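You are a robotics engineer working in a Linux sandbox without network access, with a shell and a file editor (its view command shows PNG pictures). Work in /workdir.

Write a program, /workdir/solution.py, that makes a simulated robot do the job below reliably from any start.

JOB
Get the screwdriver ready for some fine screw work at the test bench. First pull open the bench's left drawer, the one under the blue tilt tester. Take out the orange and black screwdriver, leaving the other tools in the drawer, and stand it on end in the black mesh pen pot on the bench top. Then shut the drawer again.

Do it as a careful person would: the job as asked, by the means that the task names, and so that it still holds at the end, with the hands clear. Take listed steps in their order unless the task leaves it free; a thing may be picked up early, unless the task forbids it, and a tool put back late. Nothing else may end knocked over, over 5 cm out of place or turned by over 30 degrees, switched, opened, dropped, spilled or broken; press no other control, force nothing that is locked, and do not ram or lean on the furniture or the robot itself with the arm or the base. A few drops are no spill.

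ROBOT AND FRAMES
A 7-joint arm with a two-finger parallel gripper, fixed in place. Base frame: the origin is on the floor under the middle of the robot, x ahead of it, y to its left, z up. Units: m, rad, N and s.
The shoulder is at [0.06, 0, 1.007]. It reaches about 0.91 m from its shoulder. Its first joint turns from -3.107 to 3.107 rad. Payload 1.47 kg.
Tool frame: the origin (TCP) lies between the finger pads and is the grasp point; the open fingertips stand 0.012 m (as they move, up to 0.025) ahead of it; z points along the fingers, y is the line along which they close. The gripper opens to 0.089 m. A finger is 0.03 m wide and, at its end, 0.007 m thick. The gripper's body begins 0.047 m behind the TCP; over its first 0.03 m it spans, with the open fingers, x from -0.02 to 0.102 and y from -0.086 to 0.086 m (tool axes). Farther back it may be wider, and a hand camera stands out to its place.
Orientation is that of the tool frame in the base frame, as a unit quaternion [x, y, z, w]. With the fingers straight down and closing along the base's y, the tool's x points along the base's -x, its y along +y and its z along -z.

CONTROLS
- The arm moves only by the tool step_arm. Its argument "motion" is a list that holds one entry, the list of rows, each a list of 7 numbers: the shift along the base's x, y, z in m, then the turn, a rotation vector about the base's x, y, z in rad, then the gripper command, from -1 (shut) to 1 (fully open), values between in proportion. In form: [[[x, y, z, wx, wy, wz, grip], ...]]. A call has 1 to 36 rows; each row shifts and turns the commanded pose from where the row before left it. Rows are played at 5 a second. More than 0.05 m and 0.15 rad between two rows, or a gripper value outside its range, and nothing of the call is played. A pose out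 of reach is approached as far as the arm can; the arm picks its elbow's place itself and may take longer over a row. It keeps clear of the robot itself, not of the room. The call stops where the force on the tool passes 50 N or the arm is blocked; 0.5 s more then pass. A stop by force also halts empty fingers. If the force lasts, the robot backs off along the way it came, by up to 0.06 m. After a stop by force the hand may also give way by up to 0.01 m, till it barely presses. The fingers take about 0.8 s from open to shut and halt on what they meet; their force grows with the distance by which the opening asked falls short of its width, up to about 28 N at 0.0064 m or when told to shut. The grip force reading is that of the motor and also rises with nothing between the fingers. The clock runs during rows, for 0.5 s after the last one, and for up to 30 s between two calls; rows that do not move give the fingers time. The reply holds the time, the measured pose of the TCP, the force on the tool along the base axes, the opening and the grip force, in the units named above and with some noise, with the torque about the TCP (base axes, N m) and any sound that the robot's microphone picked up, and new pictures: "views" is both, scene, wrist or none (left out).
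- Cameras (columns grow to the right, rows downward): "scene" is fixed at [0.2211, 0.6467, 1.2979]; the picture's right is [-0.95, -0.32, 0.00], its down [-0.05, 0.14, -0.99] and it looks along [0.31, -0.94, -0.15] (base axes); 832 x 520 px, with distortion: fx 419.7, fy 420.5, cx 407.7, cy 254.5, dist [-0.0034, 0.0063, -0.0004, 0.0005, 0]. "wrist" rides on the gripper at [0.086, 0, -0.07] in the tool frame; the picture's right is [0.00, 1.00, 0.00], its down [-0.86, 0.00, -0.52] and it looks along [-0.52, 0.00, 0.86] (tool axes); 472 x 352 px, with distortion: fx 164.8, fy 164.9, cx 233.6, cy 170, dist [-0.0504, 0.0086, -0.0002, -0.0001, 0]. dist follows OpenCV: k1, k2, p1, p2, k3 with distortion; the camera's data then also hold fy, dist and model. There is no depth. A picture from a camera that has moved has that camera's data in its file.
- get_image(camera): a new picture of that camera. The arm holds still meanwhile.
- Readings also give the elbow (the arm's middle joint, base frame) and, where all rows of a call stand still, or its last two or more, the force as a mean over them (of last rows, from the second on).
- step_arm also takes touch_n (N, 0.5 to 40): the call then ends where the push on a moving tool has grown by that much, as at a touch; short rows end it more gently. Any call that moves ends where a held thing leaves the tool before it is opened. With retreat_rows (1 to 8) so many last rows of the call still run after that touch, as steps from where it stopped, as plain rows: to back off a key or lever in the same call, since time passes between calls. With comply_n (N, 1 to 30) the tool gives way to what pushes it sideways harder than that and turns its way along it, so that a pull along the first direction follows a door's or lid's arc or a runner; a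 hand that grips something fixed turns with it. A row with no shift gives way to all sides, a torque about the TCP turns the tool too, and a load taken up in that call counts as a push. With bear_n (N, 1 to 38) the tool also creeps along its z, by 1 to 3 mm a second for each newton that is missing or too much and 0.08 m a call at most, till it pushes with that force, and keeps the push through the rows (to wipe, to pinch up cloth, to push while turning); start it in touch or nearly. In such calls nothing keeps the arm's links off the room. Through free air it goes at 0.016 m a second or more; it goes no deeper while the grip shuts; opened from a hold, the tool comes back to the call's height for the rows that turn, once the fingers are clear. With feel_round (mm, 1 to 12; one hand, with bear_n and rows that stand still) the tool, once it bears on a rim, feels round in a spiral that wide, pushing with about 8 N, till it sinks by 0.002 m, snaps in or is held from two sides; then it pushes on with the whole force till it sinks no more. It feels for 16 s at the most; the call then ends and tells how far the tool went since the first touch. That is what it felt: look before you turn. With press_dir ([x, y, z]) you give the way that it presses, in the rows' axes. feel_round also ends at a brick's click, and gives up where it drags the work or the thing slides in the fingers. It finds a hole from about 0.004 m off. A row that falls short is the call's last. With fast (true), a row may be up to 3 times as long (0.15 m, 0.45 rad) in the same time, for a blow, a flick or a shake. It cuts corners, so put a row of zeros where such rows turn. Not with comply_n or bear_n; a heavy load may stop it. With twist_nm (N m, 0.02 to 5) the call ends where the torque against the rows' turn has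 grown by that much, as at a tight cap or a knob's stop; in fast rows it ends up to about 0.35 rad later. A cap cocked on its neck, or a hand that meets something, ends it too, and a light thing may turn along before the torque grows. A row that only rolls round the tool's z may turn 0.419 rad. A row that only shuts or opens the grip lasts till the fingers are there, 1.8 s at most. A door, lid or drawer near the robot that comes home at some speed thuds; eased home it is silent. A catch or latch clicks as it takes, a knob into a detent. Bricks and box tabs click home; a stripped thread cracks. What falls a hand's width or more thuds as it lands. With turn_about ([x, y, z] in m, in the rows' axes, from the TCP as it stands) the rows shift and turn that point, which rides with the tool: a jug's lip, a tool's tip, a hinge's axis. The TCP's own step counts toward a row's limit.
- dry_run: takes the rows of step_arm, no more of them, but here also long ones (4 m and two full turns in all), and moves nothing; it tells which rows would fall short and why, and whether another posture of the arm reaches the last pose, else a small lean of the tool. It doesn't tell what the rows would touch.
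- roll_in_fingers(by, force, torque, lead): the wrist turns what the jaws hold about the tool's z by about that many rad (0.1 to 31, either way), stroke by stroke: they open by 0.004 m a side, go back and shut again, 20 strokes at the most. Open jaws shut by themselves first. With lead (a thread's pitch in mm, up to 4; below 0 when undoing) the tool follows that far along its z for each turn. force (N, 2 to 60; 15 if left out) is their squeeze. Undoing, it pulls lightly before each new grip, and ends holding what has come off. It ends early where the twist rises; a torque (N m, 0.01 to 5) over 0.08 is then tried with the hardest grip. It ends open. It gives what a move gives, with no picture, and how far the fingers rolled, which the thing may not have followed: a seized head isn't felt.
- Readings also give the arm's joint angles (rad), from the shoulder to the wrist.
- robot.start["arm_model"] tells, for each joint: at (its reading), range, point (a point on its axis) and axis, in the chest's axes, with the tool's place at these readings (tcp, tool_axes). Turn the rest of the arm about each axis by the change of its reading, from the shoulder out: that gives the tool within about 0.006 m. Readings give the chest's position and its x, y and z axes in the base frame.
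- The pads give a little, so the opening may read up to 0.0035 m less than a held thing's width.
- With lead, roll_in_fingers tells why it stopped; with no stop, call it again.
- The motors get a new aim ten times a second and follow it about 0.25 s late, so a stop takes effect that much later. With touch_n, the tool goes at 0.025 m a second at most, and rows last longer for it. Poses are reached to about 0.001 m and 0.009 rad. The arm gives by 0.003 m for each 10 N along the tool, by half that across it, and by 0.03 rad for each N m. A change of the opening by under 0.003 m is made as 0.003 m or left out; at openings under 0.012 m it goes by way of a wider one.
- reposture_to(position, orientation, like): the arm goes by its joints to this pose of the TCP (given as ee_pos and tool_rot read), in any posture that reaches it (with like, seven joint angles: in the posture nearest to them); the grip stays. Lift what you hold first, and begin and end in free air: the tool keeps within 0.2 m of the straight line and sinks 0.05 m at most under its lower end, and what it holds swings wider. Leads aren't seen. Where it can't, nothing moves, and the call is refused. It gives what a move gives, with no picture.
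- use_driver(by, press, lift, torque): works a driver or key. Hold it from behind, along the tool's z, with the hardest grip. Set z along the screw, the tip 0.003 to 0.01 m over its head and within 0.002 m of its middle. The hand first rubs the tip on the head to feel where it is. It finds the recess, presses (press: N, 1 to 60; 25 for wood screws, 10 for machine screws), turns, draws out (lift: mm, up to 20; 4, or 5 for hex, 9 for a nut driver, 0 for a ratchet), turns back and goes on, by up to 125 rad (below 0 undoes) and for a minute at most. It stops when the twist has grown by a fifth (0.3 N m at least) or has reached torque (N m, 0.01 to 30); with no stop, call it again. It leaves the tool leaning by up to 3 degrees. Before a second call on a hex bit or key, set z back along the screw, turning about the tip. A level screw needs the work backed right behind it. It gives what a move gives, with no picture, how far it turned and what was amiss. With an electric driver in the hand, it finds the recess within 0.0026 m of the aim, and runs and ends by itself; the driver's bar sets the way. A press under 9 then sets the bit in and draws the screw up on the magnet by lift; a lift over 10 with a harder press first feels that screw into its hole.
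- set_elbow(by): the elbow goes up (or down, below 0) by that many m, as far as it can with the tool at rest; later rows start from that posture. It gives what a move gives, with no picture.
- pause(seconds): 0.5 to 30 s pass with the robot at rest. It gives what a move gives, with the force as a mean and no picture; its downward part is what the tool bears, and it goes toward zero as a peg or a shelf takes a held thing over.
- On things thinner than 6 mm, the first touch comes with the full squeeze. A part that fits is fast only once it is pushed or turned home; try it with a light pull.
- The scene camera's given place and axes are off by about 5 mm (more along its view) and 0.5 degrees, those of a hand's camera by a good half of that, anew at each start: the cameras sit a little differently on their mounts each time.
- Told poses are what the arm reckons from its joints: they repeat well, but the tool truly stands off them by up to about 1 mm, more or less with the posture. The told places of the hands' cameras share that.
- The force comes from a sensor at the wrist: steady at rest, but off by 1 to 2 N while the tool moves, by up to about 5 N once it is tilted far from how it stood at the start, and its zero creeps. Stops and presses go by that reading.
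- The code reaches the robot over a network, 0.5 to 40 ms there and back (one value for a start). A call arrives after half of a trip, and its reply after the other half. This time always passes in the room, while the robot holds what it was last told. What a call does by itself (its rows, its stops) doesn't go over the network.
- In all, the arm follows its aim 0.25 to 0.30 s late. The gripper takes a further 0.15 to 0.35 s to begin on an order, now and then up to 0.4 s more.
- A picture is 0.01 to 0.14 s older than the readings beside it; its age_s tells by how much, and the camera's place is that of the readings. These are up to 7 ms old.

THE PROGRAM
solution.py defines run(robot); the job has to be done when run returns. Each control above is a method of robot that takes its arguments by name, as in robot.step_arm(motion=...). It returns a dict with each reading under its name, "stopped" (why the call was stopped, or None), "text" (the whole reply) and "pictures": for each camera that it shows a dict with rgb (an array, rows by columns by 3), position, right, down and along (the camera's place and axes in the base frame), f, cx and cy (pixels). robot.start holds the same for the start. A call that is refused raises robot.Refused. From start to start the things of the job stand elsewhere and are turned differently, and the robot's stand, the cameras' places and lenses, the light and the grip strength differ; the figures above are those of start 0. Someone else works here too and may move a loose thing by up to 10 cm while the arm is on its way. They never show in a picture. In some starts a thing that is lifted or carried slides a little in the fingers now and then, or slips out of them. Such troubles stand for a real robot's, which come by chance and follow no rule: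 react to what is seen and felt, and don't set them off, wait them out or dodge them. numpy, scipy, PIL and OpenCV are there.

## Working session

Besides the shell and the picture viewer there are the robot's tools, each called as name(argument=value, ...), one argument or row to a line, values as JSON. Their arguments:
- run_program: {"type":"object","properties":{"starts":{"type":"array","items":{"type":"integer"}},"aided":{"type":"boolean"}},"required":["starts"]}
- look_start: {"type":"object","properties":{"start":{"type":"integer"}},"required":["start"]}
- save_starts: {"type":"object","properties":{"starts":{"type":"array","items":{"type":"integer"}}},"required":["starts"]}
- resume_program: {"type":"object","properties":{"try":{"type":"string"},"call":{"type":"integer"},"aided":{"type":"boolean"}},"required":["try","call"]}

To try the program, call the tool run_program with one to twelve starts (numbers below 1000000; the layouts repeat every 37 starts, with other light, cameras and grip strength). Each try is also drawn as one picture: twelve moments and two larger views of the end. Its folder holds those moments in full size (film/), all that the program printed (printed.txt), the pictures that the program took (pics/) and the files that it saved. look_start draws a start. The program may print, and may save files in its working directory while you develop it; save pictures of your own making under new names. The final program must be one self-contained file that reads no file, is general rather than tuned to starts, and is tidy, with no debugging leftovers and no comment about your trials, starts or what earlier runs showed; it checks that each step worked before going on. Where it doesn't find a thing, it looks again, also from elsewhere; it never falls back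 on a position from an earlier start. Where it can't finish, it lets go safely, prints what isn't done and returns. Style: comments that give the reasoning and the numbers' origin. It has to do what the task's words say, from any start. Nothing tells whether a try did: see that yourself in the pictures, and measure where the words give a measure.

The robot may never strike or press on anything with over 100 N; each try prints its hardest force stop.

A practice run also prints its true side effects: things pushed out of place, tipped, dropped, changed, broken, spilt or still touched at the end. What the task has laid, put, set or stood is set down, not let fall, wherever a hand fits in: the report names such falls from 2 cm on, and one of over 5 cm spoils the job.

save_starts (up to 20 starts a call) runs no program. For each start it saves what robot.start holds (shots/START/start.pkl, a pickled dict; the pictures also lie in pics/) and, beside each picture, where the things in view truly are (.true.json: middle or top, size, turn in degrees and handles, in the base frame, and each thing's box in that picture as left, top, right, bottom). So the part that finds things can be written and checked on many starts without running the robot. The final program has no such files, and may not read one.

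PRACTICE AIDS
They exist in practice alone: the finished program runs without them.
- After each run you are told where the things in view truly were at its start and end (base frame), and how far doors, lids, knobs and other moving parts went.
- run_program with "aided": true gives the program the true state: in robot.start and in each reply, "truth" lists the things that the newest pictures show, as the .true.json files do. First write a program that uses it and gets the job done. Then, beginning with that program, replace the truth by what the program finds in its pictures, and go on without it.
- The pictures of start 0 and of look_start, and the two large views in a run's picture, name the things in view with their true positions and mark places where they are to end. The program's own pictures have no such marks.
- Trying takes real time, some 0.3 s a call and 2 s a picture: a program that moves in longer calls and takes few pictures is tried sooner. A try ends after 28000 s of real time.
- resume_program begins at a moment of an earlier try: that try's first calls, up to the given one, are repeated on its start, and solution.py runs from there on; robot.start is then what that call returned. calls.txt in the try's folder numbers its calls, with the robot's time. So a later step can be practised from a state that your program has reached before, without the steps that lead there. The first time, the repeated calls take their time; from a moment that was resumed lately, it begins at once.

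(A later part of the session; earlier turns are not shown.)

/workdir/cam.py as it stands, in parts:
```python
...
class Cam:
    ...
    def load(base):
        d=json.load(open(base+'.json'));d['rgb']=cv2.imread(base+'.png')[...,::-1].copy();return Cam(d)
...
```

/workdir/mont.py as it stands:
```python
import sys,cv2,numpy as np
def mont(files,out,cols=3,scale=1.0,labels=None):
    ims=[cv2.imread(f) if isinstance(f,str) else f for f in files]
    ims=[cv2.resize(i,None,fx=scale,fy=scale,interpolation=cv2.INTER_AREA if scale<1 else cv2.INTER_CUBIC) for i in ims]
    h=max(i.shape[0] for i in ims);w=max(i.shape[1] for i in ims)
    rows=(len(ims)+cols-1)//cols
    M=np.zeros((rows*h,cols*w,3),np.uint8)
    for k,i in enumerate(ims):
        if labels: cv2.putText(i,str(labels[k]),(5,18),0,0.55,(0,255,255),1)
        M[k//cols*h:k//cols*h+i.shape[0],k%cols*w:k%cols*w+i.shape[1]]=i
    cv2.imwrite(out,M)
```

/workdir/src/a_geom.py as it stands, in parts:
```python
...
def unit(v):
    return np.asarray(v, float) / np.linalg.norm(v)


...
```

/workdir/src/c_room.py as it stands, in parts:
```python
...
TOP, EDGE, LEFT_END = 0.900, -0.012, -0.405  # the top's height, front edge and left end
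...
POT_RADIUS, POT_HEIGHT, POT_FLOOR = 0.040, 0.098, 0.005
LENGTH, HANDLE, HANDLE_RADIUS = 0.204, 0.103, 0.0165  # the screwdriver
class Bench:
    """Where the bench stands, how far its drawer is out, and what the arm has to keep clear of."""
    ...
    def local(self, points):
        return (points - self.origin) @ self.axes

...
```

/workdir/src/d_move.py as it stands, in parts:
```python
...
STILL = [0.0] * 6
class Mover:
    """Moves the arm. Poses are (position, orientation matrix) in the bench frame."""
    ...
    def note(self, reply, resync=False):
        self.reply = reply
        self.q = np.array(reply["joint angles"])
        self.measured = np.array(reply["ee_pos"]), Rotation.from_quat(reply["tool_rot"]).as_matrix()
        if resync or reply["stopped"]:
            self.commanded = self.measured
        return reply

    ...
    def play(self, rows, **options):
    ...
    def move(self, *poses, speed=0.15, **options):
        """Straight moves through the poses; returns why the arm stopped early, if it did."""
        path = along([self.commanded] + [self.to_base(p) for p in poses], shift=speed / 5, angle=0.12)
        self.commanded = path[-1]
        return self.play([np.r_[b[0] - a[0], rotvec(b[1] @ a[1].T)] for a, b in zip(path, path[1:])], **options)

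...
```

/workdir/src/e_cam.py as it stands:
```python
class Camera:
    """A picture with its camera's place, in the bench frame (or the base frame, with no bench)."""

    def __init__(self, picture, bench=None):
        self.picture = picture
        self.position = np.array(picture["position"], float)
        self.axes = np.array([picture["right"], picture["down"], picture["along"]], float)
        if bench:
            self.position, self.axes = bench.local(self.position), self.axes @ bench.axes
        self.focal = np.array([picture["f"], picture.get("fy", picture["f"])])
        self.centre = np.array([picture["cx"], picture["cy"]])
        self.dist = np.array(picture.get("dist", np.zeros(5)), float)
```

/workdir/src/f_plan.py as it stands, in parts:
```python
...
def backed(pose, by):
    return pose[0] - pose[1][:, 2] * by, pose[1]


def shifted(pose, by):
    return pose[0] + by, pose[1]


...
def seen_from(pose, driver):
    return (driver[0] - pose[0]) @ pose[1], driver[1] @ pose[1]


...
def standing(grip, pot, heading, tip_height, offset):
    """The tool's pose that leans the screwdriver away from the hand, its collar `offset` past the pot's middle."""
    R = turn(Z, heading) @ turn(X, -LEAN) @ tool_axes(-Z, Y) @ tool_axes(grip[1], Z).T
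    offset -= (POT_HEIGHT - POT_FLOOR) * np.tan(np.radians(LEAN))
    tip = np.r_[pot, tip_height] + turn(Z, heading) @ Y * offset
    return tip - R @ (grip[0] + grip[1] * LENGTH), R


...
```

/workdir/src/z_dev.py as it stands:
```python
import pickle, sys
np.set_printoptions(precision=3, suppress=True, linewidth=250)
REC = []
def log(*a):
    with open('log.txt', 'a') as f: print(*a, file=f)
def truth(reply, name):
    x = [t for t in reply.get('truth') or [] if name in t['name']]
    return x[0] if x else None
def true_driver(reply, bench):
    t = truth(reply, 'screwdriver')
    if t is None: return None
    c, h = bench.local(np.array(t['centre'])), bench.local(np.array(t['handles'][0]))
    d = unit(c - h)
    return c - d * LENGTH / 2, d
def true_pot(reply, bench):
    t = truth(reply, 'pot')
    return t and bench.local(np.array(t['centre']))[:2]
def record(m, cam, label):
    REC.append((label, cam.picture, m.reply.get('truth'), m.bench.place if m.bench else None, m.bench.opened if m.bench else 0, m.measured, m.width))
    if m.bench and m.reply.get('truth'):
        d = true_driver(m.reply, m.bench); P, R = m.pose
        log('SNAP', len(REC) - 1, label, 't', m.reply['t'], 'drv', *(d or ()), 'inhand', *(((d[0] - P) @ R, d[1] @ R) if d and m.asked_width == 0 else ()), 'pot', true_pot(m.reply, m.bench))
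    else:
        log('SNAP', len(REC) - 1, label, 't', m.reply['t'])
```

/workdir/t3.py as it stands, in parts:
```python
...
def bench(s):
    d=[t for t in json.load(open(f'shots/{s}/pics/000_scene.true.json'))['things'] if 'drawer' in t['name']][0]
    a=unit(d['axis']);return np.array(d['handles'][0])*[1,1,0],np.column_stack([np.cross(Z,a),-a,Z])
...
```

run_program(
  starts=[0,2,4,6,7,8,10,11,12,13,15,16],
  aided=true,
)

```text
start 0: the program ran to its end; ended at 166 s after 101 calls; force stops 0; side effects: none; picture: runs/010_start0/film.png
truly, at the start (base frame, m): left test bench drawer middle [0.731, -0.469, 0.778], slid to 0.0 (shut 0.0, open 0.415); pen pot middle [0.506, -0.463, 0.949], turned -45.0 degrees
truly, at the end (base frame, m): left test bench drawer middle [0.731, -0.469, 0.778], slid to 0.0 (shut 0.0, open 0.415); cross screwdriver middle [0.518, -0.495, 1.006], turned 112.0 degrees; pen pot middle [0.507, -0.467, 0.949], turned -45.0 degrees; gauge power switch middle [0.499, -0.57, 0.95], turned to -7.0 degrees (shut -7.0, open 7.0); zero key middle [0.432, -0.637, 0.948], slid to -0.0 (shut 0.0, open 0.005); return key middle [0.793, -0.276, 0.943], slid to -0.0 (shut 0.0, open 0.005); gauge pad middle [0.554, -0.696, 1.018], slid to -0.0 (shut 0.0, open 0.02); tilt plate middle [0.815, -0.415, 0.978], turned to -0.0 degrees (shut 0.0, open 45.0)
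truly, parts that move: left test bench drawer slides from 0 (shut) to 415 (open) mm: 0 at the start, 0 to 415 on the way, 0 at the end; return key slides from 0 (shut) to 5 (open) mm: -0 at the start, -0 to -0 on the way, -0 at the end; start key slides from 0 (shut) to 5 (open) mm: -0 at the start, -0 to -0 on the way, -0 at the end; tilt tester power switch turns from -7 (shut) to 7 (open) degrees: -7 at the start, -7 to -7 on the way, -7 at the end; tilt plate turns from 0 (shut) to 45 (open) degrees: -0 at the start, -0 to -0 on the way, -0 at the end; gauge power switch turns from -7 (shut) to 7 (open) degrees: -7 at the start, -7 to -7 on the way, -7 at the end; zero key slides from 0 (shut) to 5 (open) mm: -0 at the start, -0 to -0 on the way, -0 at the end; gauge pad slides from 0 (shut) to 20 (open) mm: -0 at the start, -0 to -0 on the way, -0 at the end

start 2: the program ran to its end; ended at 168 s after 99 calls; force stops 0; side effects: none; picture: runs/010_start2/film.png
truly, at the start (base frame, m): left test bench drawer middle [0.135, -0.899, 0.778], slid to 0.0 (shut 0.0, open 0.415); pen pot middle [-0.02, -0.735, 0.949], turned -90.0 degrees
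truly, at the end (base frame, m): left test bench drawer middle [0.135, -0.899, 0.778], slid to -0.0 (shut 0.0, open 0.415); cross screwdriver middle [-0.021, -0.769, 1.006], turned 87.0 degrees; pen pot middle [-0.02, -0.739, 0.949], turned -90.0 degrees; gauge power switch middle [-0.1, -0.806, 0.95], turned to -7.0 degrees (shut -7.0, open 7.0); zero key middle [-0.195, -0.806, 0.948], slid to -0.0 (shut 0.0, open 0.005); return key middle [0.315, -0.806, 0.943], slid to -0.0 (shut 0.0, open 0.005); gauge pad middle [-0.15, -0.934, 1.018], slid to -0.0 (shut 0.0, open 0.02); tilt plate middle [0.233, -0.92, 0.978], turned to -0.0 degrees (shut 0.0, open 45.0)
truly, parts that move: left test bench drawer slides from 0 (shut) to 415 (open) mm: 0 at the start, 0 to 415 on the way, -0 at the end; return key slides from 0 (shut) to 5 (open) mm: -0 at the start, -0 to -0 on the way, -0 at the end; start key slides from 0 (shut) to 5 (open) mm: -0 at the start, -0 to -0 on the way, -0 at the end; tilt tester power switch turns from -7 (shut) to 7 (open) degrees: -7 at the start, -7 to -7 on the way, -7 at the end; tilt plate turns from 0 (shut) to 45 (open) degrees: -0 at the start, -0 to -0 on the way, -0 at the end; gauge power switch turns from -7 (shut) to 7 (open) degrees: -7 at the start, -7 to -7 on the way, -7 at the end; zero key slides from 0 (shut) to 5 (open) mm: -0 at the start, -0 to -0 on the way, -0 at the end; gauge pad slides from 0 (shut) to 20 (open) mm: -0 at the start, -0 to -0 on the way, -0 at the end

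start 4: the program ran to its end; ended at 163 s after 99 calls; force stops 0; side effects: none; picture: runs/010_start4/film.png
truly, at the start (base frame, m): left test bench drawer middle [0.235, -0.849, 0.778], slid to 0.0 (shut 0.0, open 0.415); pen pot middle [0.08, -0.685, 0.949], turned -90.0 degrees
truly, at the end (base frame, m): left test bench drawer middle [0.235, -0.849, 0.778], slid to -0.0 (shut 0.0, open 0.415); cross screwdriver middle [0.066, -0.716, 1.006], turned 62.0 degrees; pen pot middle [0.078, -0.688, 0.949], turned -88.0 degrees; gauge power switch middle [0.0, -0.756, 0.95], turned to -7.0 degrees (shut -7.0, open 7.0); zero key middle [-0.095, -0.756, 0.948], slid to -0.0 (shut 0.0, open 0.005); return key middle [0.415, -0.756, 0.943], slid to -0.0 (shut 0.0, open 0.005); gauge pad middle [-0.05, -0.884, 1.018], slid to -0.0 (shut 0.0, open 0.02); tilt plate middle [0.333, -0.87, 0.978], turned to -0.0 degrees (shut 0.0, open 45.0)
truly, parts that move: left test bench drawer slides from 0 (shut) to 415 (open) mm: 0 at the start, 0 to 415 on the way, -0 at the end; return key slides from 0 (shut) to 5 (open) mm: -0 at the start, -0 to -0 on the way, -0 at the end; start key slides from 0 (shut) to 5 (open) mm: -0 at the start, -0 to -0 on the way, -0 at the end; gauge power switch turns from -7 (shut) to 7 (open) degrees: -7 at the start, -7 to -7 on the way, -7 at the end; tilt tester power switch turns from -7 (shut) to 7 (open) degrees: -7 at the start, -7 to -7 on the way, -7 at the end; tilt plate turns from 0 (shut) to 45 (open) degrees: -0 at the start, -0 to -0 on the way, -0 at the end; zero key slides from 0 (shut) to 5 (open) mm: -0 at the start, -0 to -0 on the way, -0 at the end; gauge pad slides from 0 (shut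) to 20 (open) mm: -0 at the start, -0 to -0 on the way, -0 at the end

start 6: the program ran to its end; ended at 159 s after 100 calls; force stops 0; side effects: none; picture: runs/010_start6/film.png
truly, at the start (base frame, m): left test bench drawer middle [0.185, -0.849, 0.778], slid to 0.0 (shut 0.0, open 0.415); pen pot middle [0.03, -0.685, 0.949], turned -90.0 degrees
truly, at the end (base frame, m): left test bench drawer middle [0.185, -0.849, 0.778], slid to -0.0 (shut 0.0, open 0.415); cross screwdriver middle [0.015, -0.715, 1.006], turned 73.0 degrees; pen pot middle [0.028, -0.688, 0.949], turned -90.0 degrees; gauge power switch middle [-0.05, -0.756, 0.95], turned to -7.0 degrees (shut -7.0, open 7.0); zero key middle [-0.145, -0.756, 0.948], slid to -0.0 (shut 0.0, open 0.005); return key middle [0.365, -0.756, 0.943], slid to -0.0 (shut 0.0, open 0.005); gauge pad middle [-0.1, -0.884, 1.018], slid to -0.0 (shut 0.0, open 0.02); tilt plate middle [0.283, -0.87, 0.978], turned to -0.0 degrees (shut 0.0, open 45.0)
truly, parts that move: left test bench drawer slides from 0 (shut) to 415 (open) mm: 0 at the start, 0 to 415 on the way, -0 at the end; return key slides from 0 (shut) to 5 (open) mm: -0 at the start, -0 to -0 on the way, -0 at the end; start key slides from 0 (shut) to 5 (open) mm: -0 at the start, -0 to -0 on the way, -0 at the end; tilt tester power switch turns from -7 (shut) to 7 (open) degrees: -7 at the start, -7 to -7 on the way, -7 at the end; tilt plate turns from 0 (shut) to 45 (open) degrees: -0 at the start, -0 to -0 on the way, -0 at the end; gauge power switch turns from -7 (shut) to 7 (open) degrees: -7 at the start, -7 to -7 on the way, -7 at the end; zero key slides from 0 (shut) to 5 (open) mm: -0 at the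 start, -0 to -0 on the way, -0 at the end; gauge pad slides from 0 (shut) to 20 (open) mm: -0 at the start, -0 to -0 on the way, -0 at the end

start 7: the program ran to its end; ended at 396 s after 224 calls; force stops 0; side effects: none; picture: runs/010_start7/film.png
truly, at the start (base frame, m): left test bench drawer middle [0.661, -0.54, 0.778], slid to 0.0 (shut 0.0, open 0.415); pen pot middle [0.435, -0.534, 0.949], turned -45.0 degrees
truly, at the end (base frame, m): left test bench drawer middle [0.661, -0.54, 0.778], slid to -0.0 (shut 0.0, open 0.415); cross screwdriver middle [0.44, -0.521, 0.992], turned -57.0 degrees; pen pot middle [0.445, -0.54, 0.949], turned -43.0 degrees; gauge power switch middle [0.429, -0.641, 0.95], turned to -7.0 degrees (shut -7.0, open 7.0); zero key middle [0.362, -0.708, 0.948], slid to -0.0 (shut 0.0, open 0.005); return key middle [0.722, -0.347, 0.943], slid to -0.0 (shut 0.0, open 0.005); gauge pad middle [0.484, -0.766, 1.018], slid to -0.0 (shut 0.0, open 0.02); tilt plate middle [0.745, -0.485, 0.978], turned to -0.0 degrees (shut 0.0, open 45.0)
truly, parts that move: left test bench drawer slides from 0 (shut) to 415 (open) mm: 0 at the start, 0 to 415 on the way, -0 at the end; tilt tester power switch turns from -7 (shut) to 7 (open) degrees: -7 at the start, -7 to -7 on the way, -7 at the end; start key slides from 0 (shut) to 5 (open) mm: -0 at the start, -0 to -0 on the way, -0 at the end; return key slides from 0 (shut) to 5 (open) mm: -0 at the start, -0 to -0 on the way, -0 at the end; tilt plate turns from 0 (shut) to 45 (open) degrees: -0 at the start, -0 to -0 on the way, -0 at the end; gauge power switch turns from -7 (shut) to 7 (open) degrees: -7 at the start, -7 to -7 on the way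, -7 at the end; zero key slides from 0 (shut) to 5 (open) mm: -0 at the start, -0 to -0 on the way, -0 at the end; charger power switch turns from -7 (shut) to 7 (open) degrees: -7 at the start, -7 to -7 on the way, -7 at the end

start 8: the program ran to its end; ended at 130 s after 72 calls; force stops 0; side effects: none; picture: runs/010_start8/film.png
truly, at the start (base frame, m): left test bench drawer middle [0.235, -0.799, 0.778], slid to 0.0 (shut 0.0, open 0.415); pen pot middle [0.084, -0.644, 0.949], turned -92.0 degrees
truly, at the end (base frame, m): left test bench drawer middle [0.235, -0.384, 0.778], slid to 0.415 (shut 0.0, open 0.415); cross screwdriver middle [0.081, -0.625, 0.99], turned -85.0 degrees; pen pot middle [0.083, -0.646, 0.949], turned -89.0 degrees; pliers middle [0.055, -0.431, 0.755], turned -84.0 degrees; return key middle [0.415, -0.706, 0.943], slid to -0.0 (shut 0.0, open 0.005); thin hex key middle [0.178, -0.575, 0.749], turned -88.0 degrees
truly, parts that move: left test bench drawer slides from 0 (shut) to 415 (open) mm: 0 at the start, 0 to 415 on the way, 415 at the end; return key slides from 0 (shut) to 5 (open) mm: -0 at the start, -0 to -0 on the way, -0 at the end; start key slides from 0 (shut) to 5 (open) mm: -0 at the start, -0 to -0 on the way, -0 at the end; tilt tester power switch turns from -7 (shut) to 7 (open) degrees: -7 at the start, -7 to -7 on the way, -7 at the end; tilt plate turns from 0 (shut) to 45 (open) degrees: -0 at the start, -0 to -0 on the way, -0 at the end; gauge power switch turns from -7 (shut) to 7 (open) degrees: -7 at the start, -7 to -7 on the way, -7 at the end; zero key slides from 0 (shut) to 5 (open) mm: -0 at the start, -0 to -0 on the way, -0 at the end; gauge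 pad slides from 0 (shut) to 20 (open) mm: -0 at the start, -0 to -0 on the way, -0 at the end

start 10: the program ran to its end; ended at 176 s after 101 calls; force stops 0; side effects: none; picture: runs/010_start10/film.png
truly, at the start (base frame, m): left test bench drawer middle [0.185, -0.849, 0.778], slid to 0.0 (shut 0.0, open 0.415); pen pot middle [0.03, -0.685, 0.949], turned -90.0 degrees
truly, at the end (base frame, m): left test bench drawer middle [0.185, -0.849, 0.778], slid to -0.0 (shut 0.0, open 0.415); cross screwdriver middle [0.031, -0.719, 1.006], turned 93.0 degrees; pen pot middle [0.03, -0.688, 0.949], turned -88.0 degrees; gauge power switch middle [-0.05, -0.756, 0.95], turned to -7.0 degrees (shut -7.0, open 7.0); zero key middle [-0.145, -0.756, 0.948], slid to -0.0 (shut 0.0, open 0.005); return key middle [0.365, -0.756, 0.943], slid to -0.0 (shut 0.0, open 0.005); gauge pad middle [-0.1, -0.884, 1.018], slid to -0.0 (shut 0.0, open 0.02); tilt plate middle [0.283, -0.87, 0.978], turned to -0.0 degrees (shut 0.0, open 45.0)
truly, parts that move: left test bench drawer slides from 0 (shut) to 415 (open) mm: 0 at the start, 0 to 415 on the way, -0 at the end; return key slides from 0 (shut) to 5 (open) mm: -0 at the start, -0 to -0 on the way, -0 at the end; start key slides from 0 (shut) to 5 (open) mm: -0 at the start, -0 to -0 on the way, -0 at the end; tilt tester power switch turns from -7 (shut) to 7 (open) degrees: -7 at the start, -7 to -7 on the way, -7 at the end; tilt plate turns from 0 (shut) to 45 (open) degrees: -0 at the start, -0 to -0 on the way, -0 at the end; gauge power switch turns from -7 (shut) to 7 (open) degrees: -7 at the start, -7 to -7 on the way, -7 at the end; zero key slides from 0 (shut)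 to 5 (open) mm: -0 at the start, -0 to -0 on the way, -0 at the end; gauge pad slides from 0 (shut) to 20 (open) mm: -0 at the start, -0 to -0 on the way, -0 at the end

start 11: the program ran to its end; ended at 155 s after 96 calls; force stops 0; side effects: none; picture: runs/010_start11/film.png
truly, at the start (base frame, m): left test bench drawer middle [0.235, -0.799, 0.778], slid to 0.0 (shut 0.0, open 0.415); pen pot middle [0.08, -0.635, 0.949], turned -90.0 degrees
truly, at the end (base frame, m): left test bench drawer middle [0.235, -0.799, 0.778], slid to 0.0 (shut 0.0, open 0.415); cross screwdriver middle [0.08, -0.669, 1.006], turned 88.0 degrees; pen pot middle [0.08, -0.639, 0.949], turned -89.0 degrees; gauge power switch middle [0.0, -0.706, 0.95], turned to -7.0 degrees (shut -7.0, open 7.0); zero key middle [-0.095, -0.706, 0.948], slid to -0.0 (shut 0.0, open 0.005); return key middle [0.415, -0.706, 0.943], slid to -0.0 (shut 0.0, open 0.005); gauge pad middle [-0.05, -0.834, 1.018], slid to -0.0 (shut 0.0, open 0.02); tilt plate middle [0.333, -0.82, 0.978], turned to -0.0 degrees (shut 0.0, open 45.0)
truly, parts that move: left test bench drawer slides from 0 (shut) to 415 (open) mm: 0 at the start, 0 to 415 on the way, 0 at the end; return key slides from 0 (shut) to 5 (open) mm: -0 at the start, -0 to -0 on the way, -0 at the end; start key slides from 0 (shut) to 5 (open) mm: -0 at the start, -0 to -0 on the way, -0 at the end; gauge power switch turns from -7 (shut) to 7 (open) degrees: -7 at the start, -7 to -7 on the way, -7 at the end; tilt tester power switch turns from -7 (shut) to 7 (open) degrees: -7 at the start, -7 to -7 on the way, -7 at the end; tilt plate turns from 0 (shut) to 45 (open) degrees: -0 at the start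, -0 to -0 on the way, -0 at the end; zero key slides from 0 (shut) to 5 (open) mm: -0 at the start, -0 to -0 on the way, -0 at the end; gauge pad slides from 0 (shut) to 20 (open) mm: -0 at the start, -0 to -0 on the way, -0 at the end

start 12: the program ran to its end; ended at 168 s after 101 calls; force stops 0; side effects: none; picture: runs/010_start12/film.png
truly, at the start (base frame, m): left test bench drawer middle [0.235, -0.899, 0.778], slid to 0.0 (shut 0.0, open 0.415); pen pot middle [0.08, -0.735, 0.949], turned -90.0 degrees
truly, at the end (base frame, m): left test bench drawer middle [0.235, -0.899, 0.778], slid to 0.0001 (shut 0.0, open 0.415); cross screwdriver middle [0.079, -0.769, 1.006], turned 94.0 degrees; pen pot middle [0.08, -0.739, 0.949], turned -92.0 degrees; gauge power switch middle [0.0, -0.806, 0.95], turned to -7.0 degrees (shut -7.0, open 7.0); zero key middle [-0.095, -0.806, 0.948], slid to -0.0 (shut 0.0, open 0.005); return key middle [0.415, -0.806, 0.943], slid to -0.0 (shut 0.0, open 0.005); gauge pad middle [-0.05, -0.934, 1.018], slid to -0.0 (shut 0.0, open 0.02); tilt plate middle [0.333, -0.92, 0.978], turned to -0.0 degrees (shut 0.0, open 45.0)
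truly, parts that move: left test bench drawer slides from 0 (shut) to 415 (open) mm: 0 at the start, 0 to 415 on the way, 0.1 at the end; start key slides from 0 (shut) to 5 (open) mm: -0 at the start, -0 to -0 on the way, -0 at the end; tilt tester power switch turns from -7 (shut) to 7 (open) degrees: -7 at the start, -7 to -7 on the way, -7 at the end; tilt plate turns from 0 (shut) to 45 (open) degrees: -0 at the start, -0 to -0 on the way, -0 at the end; return key slides from 0 (shut) to 5 (open) mm: -0 at the start, -0 to -0 on the way, -0 at the end; gauge power switch turns from -7 (shut) to 7 (open) degrees: -7 at the start, -7 to -7 on the way, -7 at the end; zero key slides from 0 (shut) to 5 (open) mm: -0 at the start, -0 to -0 on the way, -0 at the end; gauge pad slides from 0 (shut) to 20 (open) mm: -0 at the start, -0 to -0 on the way, -0 at the end

start 13: the program ran to its end; ended at 62 s after 38 calls; force stops 0; side effects: none; picture: runs/010_start13/film.png
truly, at the start (base frame, m): left test bench drawer middle [0.235, -0.799, 0.778], slid to 0.0 (shut 0.0, open 0.415); pen pot middle [0.08, -0.635, 0.949], turned -90.0 degrees
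truly, at the end (base frame, m): left test bench drawer middle [0.235, -0.384, 0.778], slid to 0.415 (shut 0.0, open 0.415); cross screwdriver middle [0.485, -0.447, 0.762], turned 81.0 degrees; pen pot middle [0.08, -0.635, 0.949], turned -90.0 degrees; thick hex key middle [0.376, -0.429, 0.749], turned -92.0 degrees; thin hex key middle [0.261, -0.414, 0.749], turned -88.0 degrees; start key middle [0.475, -0.706, 0.943], slid to -0.0 (shut 0.0, open 0.005); pliers middle [0.055, -0.431, 0.755], turned -84.0 degrees; tilt tester power switch middle [0.535, -0.706, 0.945], turned to -7.0 degrees (shut -7.0, open 7.0)
truly, parts that move: left test bench drawer slides from 0 (shut) to 415 (open) mm: 0 at the start, 0 to 415 on the way, 415 at the end; return key slides from 0 (shut) to 5 (open) mm: -0 at the start, -0 to -0 on the way, -0 at the end; start key slides from 0 (shut) to 5 (open) mm: -0 at the start, -0 to -0 on the way, -0 at the end; tilt tester power switch turns from -7 (shut) to 7 (open) degrees: -7 at the start, -7 to -7 on the way, -7 at the end; tilt plate turns from 0 (shut) to 45 (open) degrees: -0 at the start, -0 to -0 on the way, -0 at the end; gauge power switch turns from -7 (shut) to 7 (open) degrees: -7 at the start, -7 to -7 on the way, -7 at the end; zero key slides from 0 (shut) to 5 (open) mm: -0 at the start, -0 to -0 on the way, -0 at the end; gauge pad slides from 0 (shut) to 20 (open) mm: -0 at the start, -0 to -0 on the way, -0 at the end

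start 15: the program ran to its end; ended at 189 s after 105 calls; force stops 0; side effects: none; picture: runs/010_start15/film.png
truly, at the start (base frame, m): left test bench drawer middle [0.185, -0.849, 0.778], slid to 0.0 (shut 0.0, open 0.415); pen pot middle [0.03, -0.685, 0.949], turned -90.0 degrees
truly, at the end (base frame, m): left test bench drawer middle [0.185, -0.849, 0.778], slid to 0.0 (shut 0.0, open 0.415); cross screwdriver middle [0.03, -0.719, 1.006], turned 82.0 degrees; pen pot middle [0.03, -0.689, 0.949], turned -88.0 degrees; gauge power switch middle [-0.05, -0.756, 0.95], turned to -7.0 degrees (shut -7.0, open 7.0); zero key middle [-0.145, -0.756, 0.948], slid to -0.0 (shut 0.0, open 0.005); return key middle [0.365, -0.756, 0.943], slid to -0.0 (shut 0.0, open 0.005); gauge pad middle [-0.1, -0.884, 1.018], slid to -0.0 (shut 0.0, open 0.02); tilt plate middle [0.283, -0.87, 0.978], turned to -0.0 degrees (shut 0.0, open 45.0)
truly, parts that move: left test bench drawer slides from 0 (shut) to 415 (open) mm: 0 at the start, 0 to 415 on the way, 0 at the end; gauge power switch turns from -7 (shut) to 7 (open) degrees: -7 at the start, -7 to -7 on the way, -7 at the end; return key slides from 0 (shut) to 5 (open) mm: -0 at the start, -0 to -0 on the way, -0 at the end; zero key slides from 0 (shut) to 5 (open) mm: -0 at the start, -0 to -0 on the way, -0 at the end; tilt plate turns from 0 (shut) to 45 (open) degrees: -0 at the start, -0 to -0 on the way, -0 at the end; start key slides from 0 (shut) to 5 (open) mm: -0 at the start, -0 to -0 on the way, -0 at the end; tilt tester power switch turns from -7 (shut) to 7 (open) degrees: -7 at the start, -7 to -7 on the way, -7 at the end; gauge pad slides from 0 (shut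) to 20 (open) mm: -0 at the start, -0 to -0 on the way, -0 at the end

start 16: the program ran to its end; ended at 66 s after 40 calls; force stops 0; side effects: none; picture: runs/010_start16/film.png
truly, at the start (base frame, m): left test bench drawer middle [0.185, -0.899, 0.778], slid to 0.0 (shut 0.0, open 0.415); pen pot middle [0.03, -0.735, 0.949], turned -90.0 degrees
truly, at the end (base frame, m): left test bench drawer middle [0.185, -0.484, 0.778], slid to 0.415 (shut 0.0, open 0.415); cross screwdriver middle [0.305, -0.4, 0.762], turned 170.0 degrees; pen pot middle [0.03, -0.735, 0.949], turned -90.0 degrees; thick hex key middle [0.243, -0.56, 0.749], turned -92.0 degrees; thin hex key middle [0.128, -0.545, 0.749], turned -88.0 degrees; pliers middle [0.005, -0.531, 0.755], turned -84.0 degrees
truly, parts that move: left test bench drawer slides from 0 (shut) to 415 (open) mm: 0 at the start, 0 to 415 on the way, 415 at the end; return key slides from 0 (shut) to 5 (open) mm: -0 at the start, -0 to -0 on the way, -0 at the end; start key slides from 0 (shut) to 5 (open) mm: -0 at the start, -0 to -0 on the way, -0 at the end; tilt tester power switch turns from -7 (shut) to 7 (open) degrees: -7 at the start, -7 to -7 on the way, -7 at the end; tilt plate turns from 0 (shut) to 45 (open) degrees: -0 at the start, -0 to -0 on the way, -0 at the end; gauge power switch turns from -7 (shut) to 7 (open) degrees: -7 at the start, -7 to -7 on the way, -7 at the end; zero key slides from 0 (shut) to 5 (open) mm: -0 at the start, -0 to -0 on the way, -0 at the end; gauge pad slides from 0 (shut) to 20 (open) mm: -0 at the start, -0 to -0 on the way, -0 at the end
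```

```bash
cd /workdir; for s in 0 2 4 6 7 8 10 11 12 13 15 16; do echo "== $s $(grep -m1 'SNAP.* drawer ' runs/010_start$s/log.txt | sed -E 's/.*drv//; s/inhand.*//') $(grep -m1 grasps runs/010_start$s/log.txt) off:$(grep -c 'swing off' runs/010_start$s/log.txt)"; grep '!!!' runs/010_start$s/log.txt | cut -c1-200; done; grep -E "SNAP|grasp|heading" runs/010_start8/log.txt | tail -n 18| cut -c1-200
```

```text
== 0  [-0.019 -0.103  0.762] [-0.914  0.406  0.   ]  grasps 33 138 off:1
== 2  [-0.048 -0.117  0.762] [-0.689 -0.725  0.   ]  grasps 51 125 off:1
== 4  [-0.203 -0.062  0.762] [-0.3   -0.954  0.   ]  grasps 1 10 off:0
== 6  [ 0.04  -0.299  0.762] [-0.984 -0.176  0.   ]  grasps 1 14 off:1
== 7  [-0.044 -0.098  0.762] [-0.935  0.354  0.   ]  grasps 30 144 off:4
!!! LOST hover stopped in row 17: the held thing left the tool; the commanded pose is now the measured one 0.0 501]
!!! NOT STANDING
!!! NOT STANDING
!!! NOT STANDING
!!! NOT STANDING
!!! NOT STANDING
== 8  [-0.115 -0.298  0.762] [0.483 0.876 0.   ]  grasps 27 149 off:0
!!! NOT STANDING
!!! TROUBLE no way for the arm to pick
== 10  [-0.174 -0.292  0.762] [0.213 0.977 0.   ]  grasps 32 176 off:1
== 11  [ 0.016 -0.133  0.762] [-0.053 -0.999  0.   ]  grasps 51 120 off:2
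== 12  [-0.231 -0.063  0.762] [ 0.44  -0.898  0.   ]  grasps 19 38 off:2
== 13  [-0.234 -0.068  0.762] [-0.159 -0.987  0.   ]  grasps 0 0 off:1
!!! TROUBLE no way for the arm to pick
== 15  [-0.089 -0.152  0.762] [ 0.954 -0.3    0.   ]  grasps 57 148 off:5
== 16  [-0.221 -0.3    0.762] [ 0.987 -0.159  0.   ]  grasps 0 0 off:0
!!! TROUBLE no way for the arm to pick
SNAP 5 drawer2 t 59.4 drv [-0.115 -0.298  0.762] [0.483 0.876 0.   ] inhand pot [0.151 0.028]
grasps 27 149
grasp (array([0.065, 0.   , 0.013]), array([-1., -0.,  0.])) [ 0.  0. -1.]
SNAP 6 pre t 79.8 drv [-0.115 -0.298  0.762] [0.483 0.876 0.   ] inhand pot [0.151 0.028]
SNAP 7 pre t 81.9 drv [-0.115 -0.298  0.762] [0.483 0.876 0.   ] inhand pot [0.151 0.028]
SNAP 8 gripped t 86.5 drv [-0.115 -0.298  0.762] [0.483 0.876 0.   ] inhand [ 0.065 -0.     0.012] [-1.     0.001 -0.001] pot [0.151 0.028]
SNAP 9 lifted t 89.2 drv [-0.117 -0.298  0.917] [0.496 0.868 0.   ] inhand [0.065 0.001 0.012] [-1.    -0.014 -0.   ] pot [0.151 0.028]
heading 0 3
SNAP 10 hover t 99.6 drv [ 0.079 -0.017  1.225] [ 0.018 -0.141 -0.99 ] inhand [0.065 0.    0.012] [-1.     0.001 -0.002] pot [0.151 0.028]
SNAP 11 over t 102.1 drv [0.15  0.053 1.225] [ 0.    -0.141 -0.99 ] inhand [0.065 0.    0.013] [-1.   -0.   -0.01] pot [0.151 0.028]
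SNAP 12 in t 107.7 drv [0.15  0.054 1.121] [ 0.    -0.124 -0.992] inhand [0.065 0.001 0.013] [-1.    -0.     0.002] pot [0.151 0.028]
SNAP 13 down t 112.0 drv [0.148 0.077 1.108] [ 0.018 -0.144 -0.989] inhand [ 0.065 -0.001  0.013] [-1.     0.017 -0.009] pot [0.152 0.031]
SNAP 14 let go t 114.7 drv [0.158 0.061 1.108] [-0.035 -0.07  -0.997] inhand pot [0.152 0.031]
SNAP 15 away t 119.1 drv [ 0.169 -0.037  1.08 ] [-0.106  0.459 -0.882] inhand pot [0.152 0.031]
SNAP 16 check t 123.4 drv [ 0.159 -0.039  1.08 ] [-0.053  0.474 -0.879] inhand pot [0.152 0.03 ]
SNAP 17 drawer t 125.7 drv inhand pot [0.152 0.03 ]
SNAP 18 top t 127.7 drv [ 0.159 -0.039  1.08 ] [-0.053  0.474 -0.879] inhand pot [0.152 0.03 ]
grasps 143 221
```

```bash
cd /workdir; grep -E "SNAP|grasp |heading|!!!" runs/010_start7/log.txt | sed -n 7,60p | cut -c1-170 | grep -v " pre "; for s in 0 2 4 6 10 11 12 15; do grep -E "SNAP.*(down|let go|away)" runs/010_start$s/log.txt | sed -E 's/SNAP [0-9]+ //; s/t [0-9.]+ drv \[[^]]*\]//; s/inhand.*//' | tr '\n' ' '; echo; done; grep -h 'swing off' runs/010_start*/log.txt | cut -c1-150 | head -20
```

```text
grasp (array([0.034, 0.   , 0.01 ]), array([-0.985, -0.   ,  0.174])) [-0.162  0.061 -0.985]
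SNAP 8 gripped t 84.8 drv [-0.045 -0.098  0.762] [-0.935  0.354  0.   ] inhand [0.034 0.    0.01 ] [-0.985  0.003  0.17 ] pot [0.156 0.02 ]
SNAP 9 lifted t 87.7 drv [-0.036 -0.139  0.912] [-0.933  0.361  0.018] inhand [0.034 0.001 0.012] [-0.989 -0.004  0.151] pot [0.156 0.02 ]
heading 0 3
SNAP 10 hover t 92.8 drv [ 0.176 -0.091  0.766] [-0.995 -0.088 -0.036] inhand [-0.299  0.209  0.18 ] [-0.411 -0.88  -0.237] pot [0.156 0.02 ]
!!! LOST hover stopped in row 17: the held thing left the tool; the commanded pose is now the measured one 0.0 501]
SNAP 11 let go t 95.6 drv [ 0.176 -0.091  0.766] [-0.995 -0.088 -0.036] inhand pot [0.156 0.02 ]
SNAP 12 away t 100.3 drv [ 0.176 -0.091  0.766] [-0.995 -0.088 -0.036] inhand pot [0.156 0.02 ]
SNAP 13 check t 103.9 drv [ 0.176 -0.091  0.766] [-0.995 -0.088 -0.036] inhand pot [0.156 0.02 ]
!!! NOT STANDING
SNAP 14 drawer t 106.3 drv [ 0.176 -0.091  0.766] [-0.995 -0.088 -0.036] inhand pot [0.156 0.02 ]
grasp (array([ 0.065, -0.   ,  0.013]), array([-1., -0., -0.])) [ 0.034  0.021 -0.999]
SNAP 17 gripped t 126.5 drv [ 0.176 -0.091  0.766] [-0.995 -0.088 -0.036] inhand [ 0.065 -0.     0.013] [-1.     0.     0.001] pot [0.156 0.02 ]
SNAP 18 lifted t 129.2 drv [ 0.175 -0.094  0.919] [-0.994 -0.102 -0.036] inhand [ 0.066 -0.001  0.013] [-1.     0.014 -0.002] pot [0.156 0.02 ]
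heading 0 3
SNAP 19 hover t 134.8 drv [ 0.084 -0.025  1.225] [ 0.    -0.15  -0.989] inhand [ 0.065 -0.002  0.014] [-1.     0.014 -0.014] pot [0.156 0.02 ]
SNAP 20 over t 137.5 drv [0.154 0.043 1.225] [ 0.013 -0.113 -0.994] inhand [ 0.065 -0.002  0.012] [-1.     0.022  0.009] pot [0.156 0.02 ]
SNAP 21 in t 143.1 drv [0.156 0.045 1.122] [-0.025 -0.125 -0.992] inhand [ 0.066 -0.001  0.012] [-1.    -0.004  0.016] pot [0.156 0.02 ]
SNAP 22 down t 148.0 drv [0.154 0.069 1.107] [ 0.    -0.152 -0.988] inhand [ 0.066 -0.001  0.013] [-1.    -0.004  0.   ] pot [0.156 0.021]
SNAP 23 let go t 150.5 drv [0.146 0.07  1.106] [ 0.05  -0.15  -0.987] inhand pot [0.156 0.021]
SNAP 24 away t 155.1 drv [0.093 0.106 1.075] [ 0.41  -0.559 -0.721] inhand pot [0.156 0.021]
SNAP 25 check t 160.4 drv [0.093 0.106 1.075] [ 0.41  -0.559 -0.721] inhand pot [0.156 0.021]
!!! NOT STANDING
SNAP 26 drawer t 162.8 drv inhand pot [0.156 0.021]
SNAP 27 top t 165.1 drv [0.093 0.106 1.075] [ 0.41  -0.559 -0.721] inhand pot [0.156 0.021]
grasp (array([ 0.049, -0.   , -0.003]), array([-0.985,  0.   ,  0.174])) [ 0.078  0.683 -0.727]
SNAP 30 gripped t 184.9 drv [0.092 0.106 1.075] [ 0.417 -0.565 -0.712] inhand [ 0.05  -0.001 -0.002] [-0.988  0.005  0.157] pot [0.156 0.021]
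SNAP 31 lifted t 187.8 drv [0.038 0.179 1.189] [ 0.415 -0.566 -0.712] inhand [ 0.051 -0.001 -0.002] [-0.988  0.004  0.158] pot [0.154 0.024]
heading 0 4
SNAP 32 hover t 195.5 drv [ 0.083 -0.022  1.222] [ 0.012 -0.135 -0.991] inhand [ 0.05  -0.001 -0.001] [-0.987  0.012  0.16 ] pot [0.154 0.024]
SNAP 33 over t 198.1 drv [0.155 0.047 1.224] [-0.013 -0.138 -0.99 ] inhand [ 0.05  -0.    -0.002] [-0.987 -0.005  0.161] pot [0.154 0.024]
SNAP 34 in t 203.7 drv [0.152 0.046 1.12 ] [ 0.025 -0.123 -0.992] inhand [ 0.05  -0.002 -0.003] [-0.985  0.016  0.172] pot [0.154 0.024]
SNAP 35 down t 208.6 drv [0.153 0.071 1.107] [ 0.    -0.15  -0.989] inhand [ 0.05  -0.002 -0.002] [-0.987  0.015  0.162] pot [0.154 0.025]
SNAP 36 let go t 211.1 drv [0.147 0.072 1.107] [ 0.025 -0.15  -0.988] inhand pot [0.154 0.025]
SNAP 37 away t 215.7 drv [0.089 0.107 1.075] [ 0.397 -0.57  -0.719] inhand pot [0.154 0.025]
SNAP 38 check t 220.1 drv [0.089 0.107 1.075] [ 0.397 -0.57  -0.719] inhand pot [0.154 0.025]
!!! NOT STANDING
SNAP 39 drawer t 222.6 drv inhand pot [0.154 0.025]
SNAP 40 top t 224.6 drv [0.089 0.107 1.075] [ 0.397 -0.57  -0.719] inhand pot [0.154 0.025]
grasp (array([ 0.049,  0.   , -0.003]), array([-0.985,  0.   ,  0.174])) [ 0.087  0.677 -0.731]
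SNAP 43 gripped t 244.6 drv [0.086 0.107 1.075] [ 0.415 -0.566 -0.712] inhand [ 0.05  -0.002 -0.002] [-0.985  0.019  0.172] pot [0.154 0.025]
SNAP 44 lifted t 247.3 drv [0.035 0.182 1.189] [ 0.415 -0.566 -0.712] inhand [ 0.051 -0.002 -0.003] [-0.985  0.02   0.173] pot [0.153 0.027]
heading 0 4
SNAP 45 hover t 254.6 drv [ 0.086 -0.023  1.225] [-0.063 -0.013 -0.998] inhand [ 0.049  0.002 -0.008] [-0.953 -0.041  0.301] pot [0.153 0.027]
SNAP 46 over t 257.4 drv [0.151 0.052 1.224] [ 0.013 -0.138 -0.99 ] inhand [ 0.049  0.    -0.009] [-0.952 -0.024  0.304] pot [0.153 0.027]
SNAP 47 in t 263.1 drv [0.152 0.053 1.122] [ 0.    -0.15  -0.989] inhand [ 0.049  0.    -0.009] [-0.955 -0.028  0.295] pot [0.153 0.027]
down  [-0.05  -0.125 -0.991]  let go  [-0.05  -0.125 -0.991]  away  [-0.05  -0.125 -0.991]  
down  [ 0.    -0.124 -0.992]  let go  [ 0.    -0.124 -0.992]  away  [ 0.    -0.124 -0.992]  
down  [-0.071 -0.124 -0.99 ]  let go  [-0.071 -0.124 -0.99 ]  away  [-0.071 -0.124 -0.99 ]  
down  [-0.035 -0.141 -0.989]  let go  [-0.035 -0.141 -0.989]  away  [-0.035 -0.141 -0.989]  
down  [ 0.    -0.141 -0.99 ]  let go  [ 0.    -0.141 -0.99 ]  away  [ 0.    -0.141 -0.99 ]  
down  [ 0.    -0.159 -0.987]  let go  [ 0.    -0.159 -0.987]  away  [ 0.    -0.159 -0.987]  
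down  [ 0.    -0.141 -0.99 ]  let go  [ 0.    -0.141 -0.99 ]  away  [ 0.    -0.141 -0.99 ]  
down  [-0.018 -0.141 -0.99 ]  let go  [-0.018 -0.159 -0.987]  away  [-0.018 -0.159 -0.987]  
   swing off [-0.088  0.108 -0.278  2.515 -0.916  1.852  1.715] [ 0.107 -0.003 -0.108  0.004  0.003 -0.009 -0.006] None
   swing off [-0.037 -1.279 -0.927  2.398 -1.69   1.195  1.037] [-0.096  0.124 -0.01  -0.002  0.063 -0.137  0.017] None
   swing off [ 0.661  0.02  -0.612  2.632 -1.178  0.281  2.011] [-0.113  0.001  0.113 -0.002 -0.005  0.005  0.003] None
   swing off [ 0.196 -1.472 -0.782  2.515 -1.753  1.565  1.147] [-0.289  0.282 -0.009 -0.007  0.17  -0.366  0.031] None
   swing off [-0.799 -0.146  0.032  1.729 -0.32   1.27   1.796] [ 0.104  0.003 -0.095 -0.003 -0.015  0.006  0.012] None
   swing off [-0.938  0.037 -0.04   1.848 -0.674  0.681  1.   ] [ 0.16   0.    -0.164  0.002  0.011 -0.004 -0.003] None
   swing off [ 0.665  0.025 -0.613  2.631 -1.177  0.287  2.019] [-0.106 -0.002  0.11  -0.001  0.008  0.008 -0.003] None
   swing off [-1.239 -0.022  0.2    2.385  0.037 -0.133  0.348] [ 0.054  0.001 -0.08  -0.001 -0.142 -0.     0.128] None
   swing off [-1.655  0.06   0.643  2.2   -0.472  0.824  0.191] [ 0.198 -0.008 -0.198 -0.001  0.018 -0.002 -0.011] None
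   swing off [-2.464  0.434  1.337  2.167  0.795 -1.026 -0.869] [-0.035  0.1    0.087 -0.015 -0.013 -0.065 -0.087] None
   swing off [-2.243  0.05   1.299  2.229  1.128 -0.424 -1.354] [ 0.11  -0.017 -0.117  0.003 -0.009  0.01   0.024] None
   swing off [-0.037 -1.279 -0.928  2.399 -1.692  1.195  1.037] [-0.096  0.118 -0.006 -0.003  0.069 -0.136  0.015] None
   swing off [-2.402 -0.067  0.659  1.798 -2.768 -0.467  2.739] [ 0.238  0.009 -0.21  -0.007 -0.079  0.004  0.074] None
   swing off [-0.051  0.733 -1.419  2.123 -2.226 -0.1    1.964] [ 0.006 -0.026 -0.009  0.031  0.123  0.021 -0.149] None
   swing off [ 1.366  0.623 -1.303  2.393  0.701 -0.161 -1.331] [ 0.002 -0.007 -0.016  0.017 -0.104 -0.014  0.092] None
   swing off [ 0.901  1.668 -2.119  2.498  1.745  0.974 -0.582] [ 0.113 -0.198  0.046 -0.006 -0.078 -0.21  -0.032] None
   swing off [ 0.909  1.667 -2.117  2.496  1.739  0.968 -0.574] [ 0.072 -0.122  0.031 -0.004 -0.051 -0.132 -0.018] None
   swing off [ 0.909  1.667 -2.117  2.496  1.739  0.968 -0.574] [ 0.105 -0.182  0.042 -0.004 -0.07  -0.19  -0.03 ] None
```

```bash
cd /workdir; cat > lab.py <<'EOF'
import pickle,sys,glob,numpy as np
from mont import mont
def recs(pattern,label=None,first=False):
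    for f in sorted(glob.glob(f'runs/{pattern}/rec.pkl'),key=lambda f:(f.split('/')[1][:3],int(f.split('start')[1].split('/')[0]))):
        for i,r in enumerate(pickle.load(open(f,'rb'))):
            if label is None or r[0] in label.split(','):
                yield f.split('/')[1].replace('start','')+':%d'%i,r
                if first: break
if __name__=='__main__':
    L=list(recs(sys.argv[1],sys.argv[2],len(sys.argv)>3))
    mont([r[1]['rgb'][:300,:,::-1].copy() for _,r in L],'v/m.png',4,0.85,[n for n,_ in L])
EOF
python3 lab.py '010*' drawer 1; grep -n "" runs/010_start7/calls.txt | sed -n '70,100p' | cut -d: -f2 | tr '\n' ';'
```

```text
70 119.6 s step_arm;71 120.8 s step_arm;72 121.8 s step_arm;73 123.8 s step_arm;74 125.5 s step_arm;75 126.5 s step_arm;76 128.3 s step_arm;77 129.2 s step_arm;78 133.8 s step_arm;79 134.8 s step_arm;80 136.5 s step_arm;81 137.5 s step_arm;82 142.2 s step_arm;83 143.1 s step_arm;84 144.5 s step_arm;85 147.0 s step_arm;86 148.0 s step_arm;87 149.6 s step_arm;88 150.5 s step_arm;89 152.1 s step_arm;90 154.1 s step_arm;91 155.1 s step_arm;92 156.6 s step_arm;93 158.1 s reposture_to;94 159.4 s reposture_to;95 160.4 s step_arm;96 161.9 s reposture_to;97 162.8 s step_arm;98 164.1 s reposture_to;99 165.1 s step_arm;100 167.5 s step_arm;
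```

View /workdir/v/m.png

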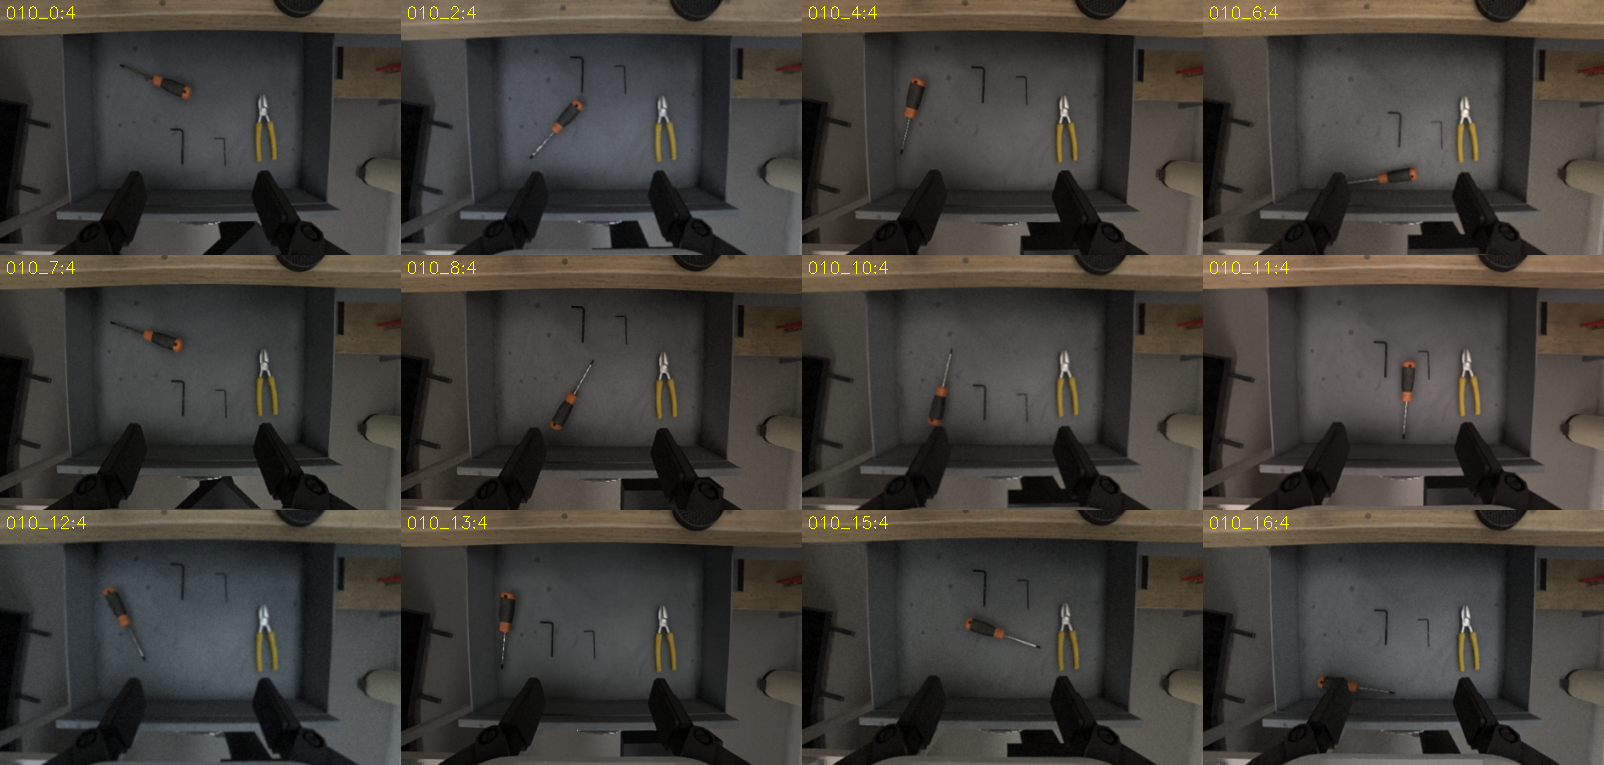

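```bash
cd /workdir; cat > src/x2.py <<'EOF'

def setup(robot, run):
    s = int(run.split('start')[1]) % 37
    st = pickle.load(open(f'/workdir/shots/{s}/start.pkl', 'rb'))
    now = robot.start
    class Fake: start = st
    m = Mover(Fake); m.robot = robot; m.note(now, resync=True)
    R = pickle.load(open(f'/workdir/runs/{run}/rec.pkl', 'rb'))
    m.bench = Bench(*R[-1][3]); m.bench.opened = 0.415; m.bench.pot = np.array([0.155, 0.019])
    return m

def state(m, label):
    m.play([STILL] * 2, views='wrist')
    butt, d = true_driver(m.reply, m.bench); p = truth(m.reply, 'pot'); c = m.bench.local(np.array(p['centre']))
    tip = butt + d * LENGTH
    if label: log('  %-8s' % label, 'lean %.1f' % np.degrees(np.arccos(abs(d[2]))), 'butt', butt - np.r_[c[:2], TOP], 'tip', tip - np.r_[c[:2], TOP], 'pot', c[:2], p['tilt'], p['yaw'], m.width)
    m.bench.pot = c[:2]
    return butt, d

def run(robot):
    global LEAN
    m = setup(robot, '010_start7'); b = m.bench
    m.asked_width = 0
    for lean, off, heading in [(8, .033, h) for h in (0, 7, 14, 21, -7, -14, -21)] + [(10.5, .033, h) for h in (0, 10, -10)] + [(31, 0.024, 0)]:
        log('TRIAL', lean, off, heading)
        butt, d = state(m, ''); grip = seen_from(m.pose, (butt, d))
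        grip = grip[0] * [1, 0, 1], unit(grip[1] * [1, 0, 1])
        LEAN = 8
        m.move(standing(grip, b.pot, heading, TOP + POT_FLOOR + 0.008, 0.01), speed=0.06)
        LEAN = lean
        m.move(standing(grip, b.pot, heading, TOP + POT_FLOOR + 0.006, off), speed=0.03)
        m.move(standing(grip, b.pot, heading, TOP - 0.008, off), touch_n=2.0, speed=0.006)
        state(m, 'down')
        m.grip(0.046); robot.pause(seconds=3)
        state(m, 'let go')
        if lean > 20: break
        m.grip(0)
        m.move(shifted(m.pose, Z * 0.006), speed=0.03)
    m.grip(0.07); m.move(backed(m.pose, 0.08)); robot.pause(seconds=20); state(m, 'end')
EOF
(cat src/a_geom.py src/z_dev.py src/b_arm.py src/c_room.py src/d_move.py src/e_cam.py src/f_plan.py src/x2.py) > solution.py
```

```text
(no output)
```

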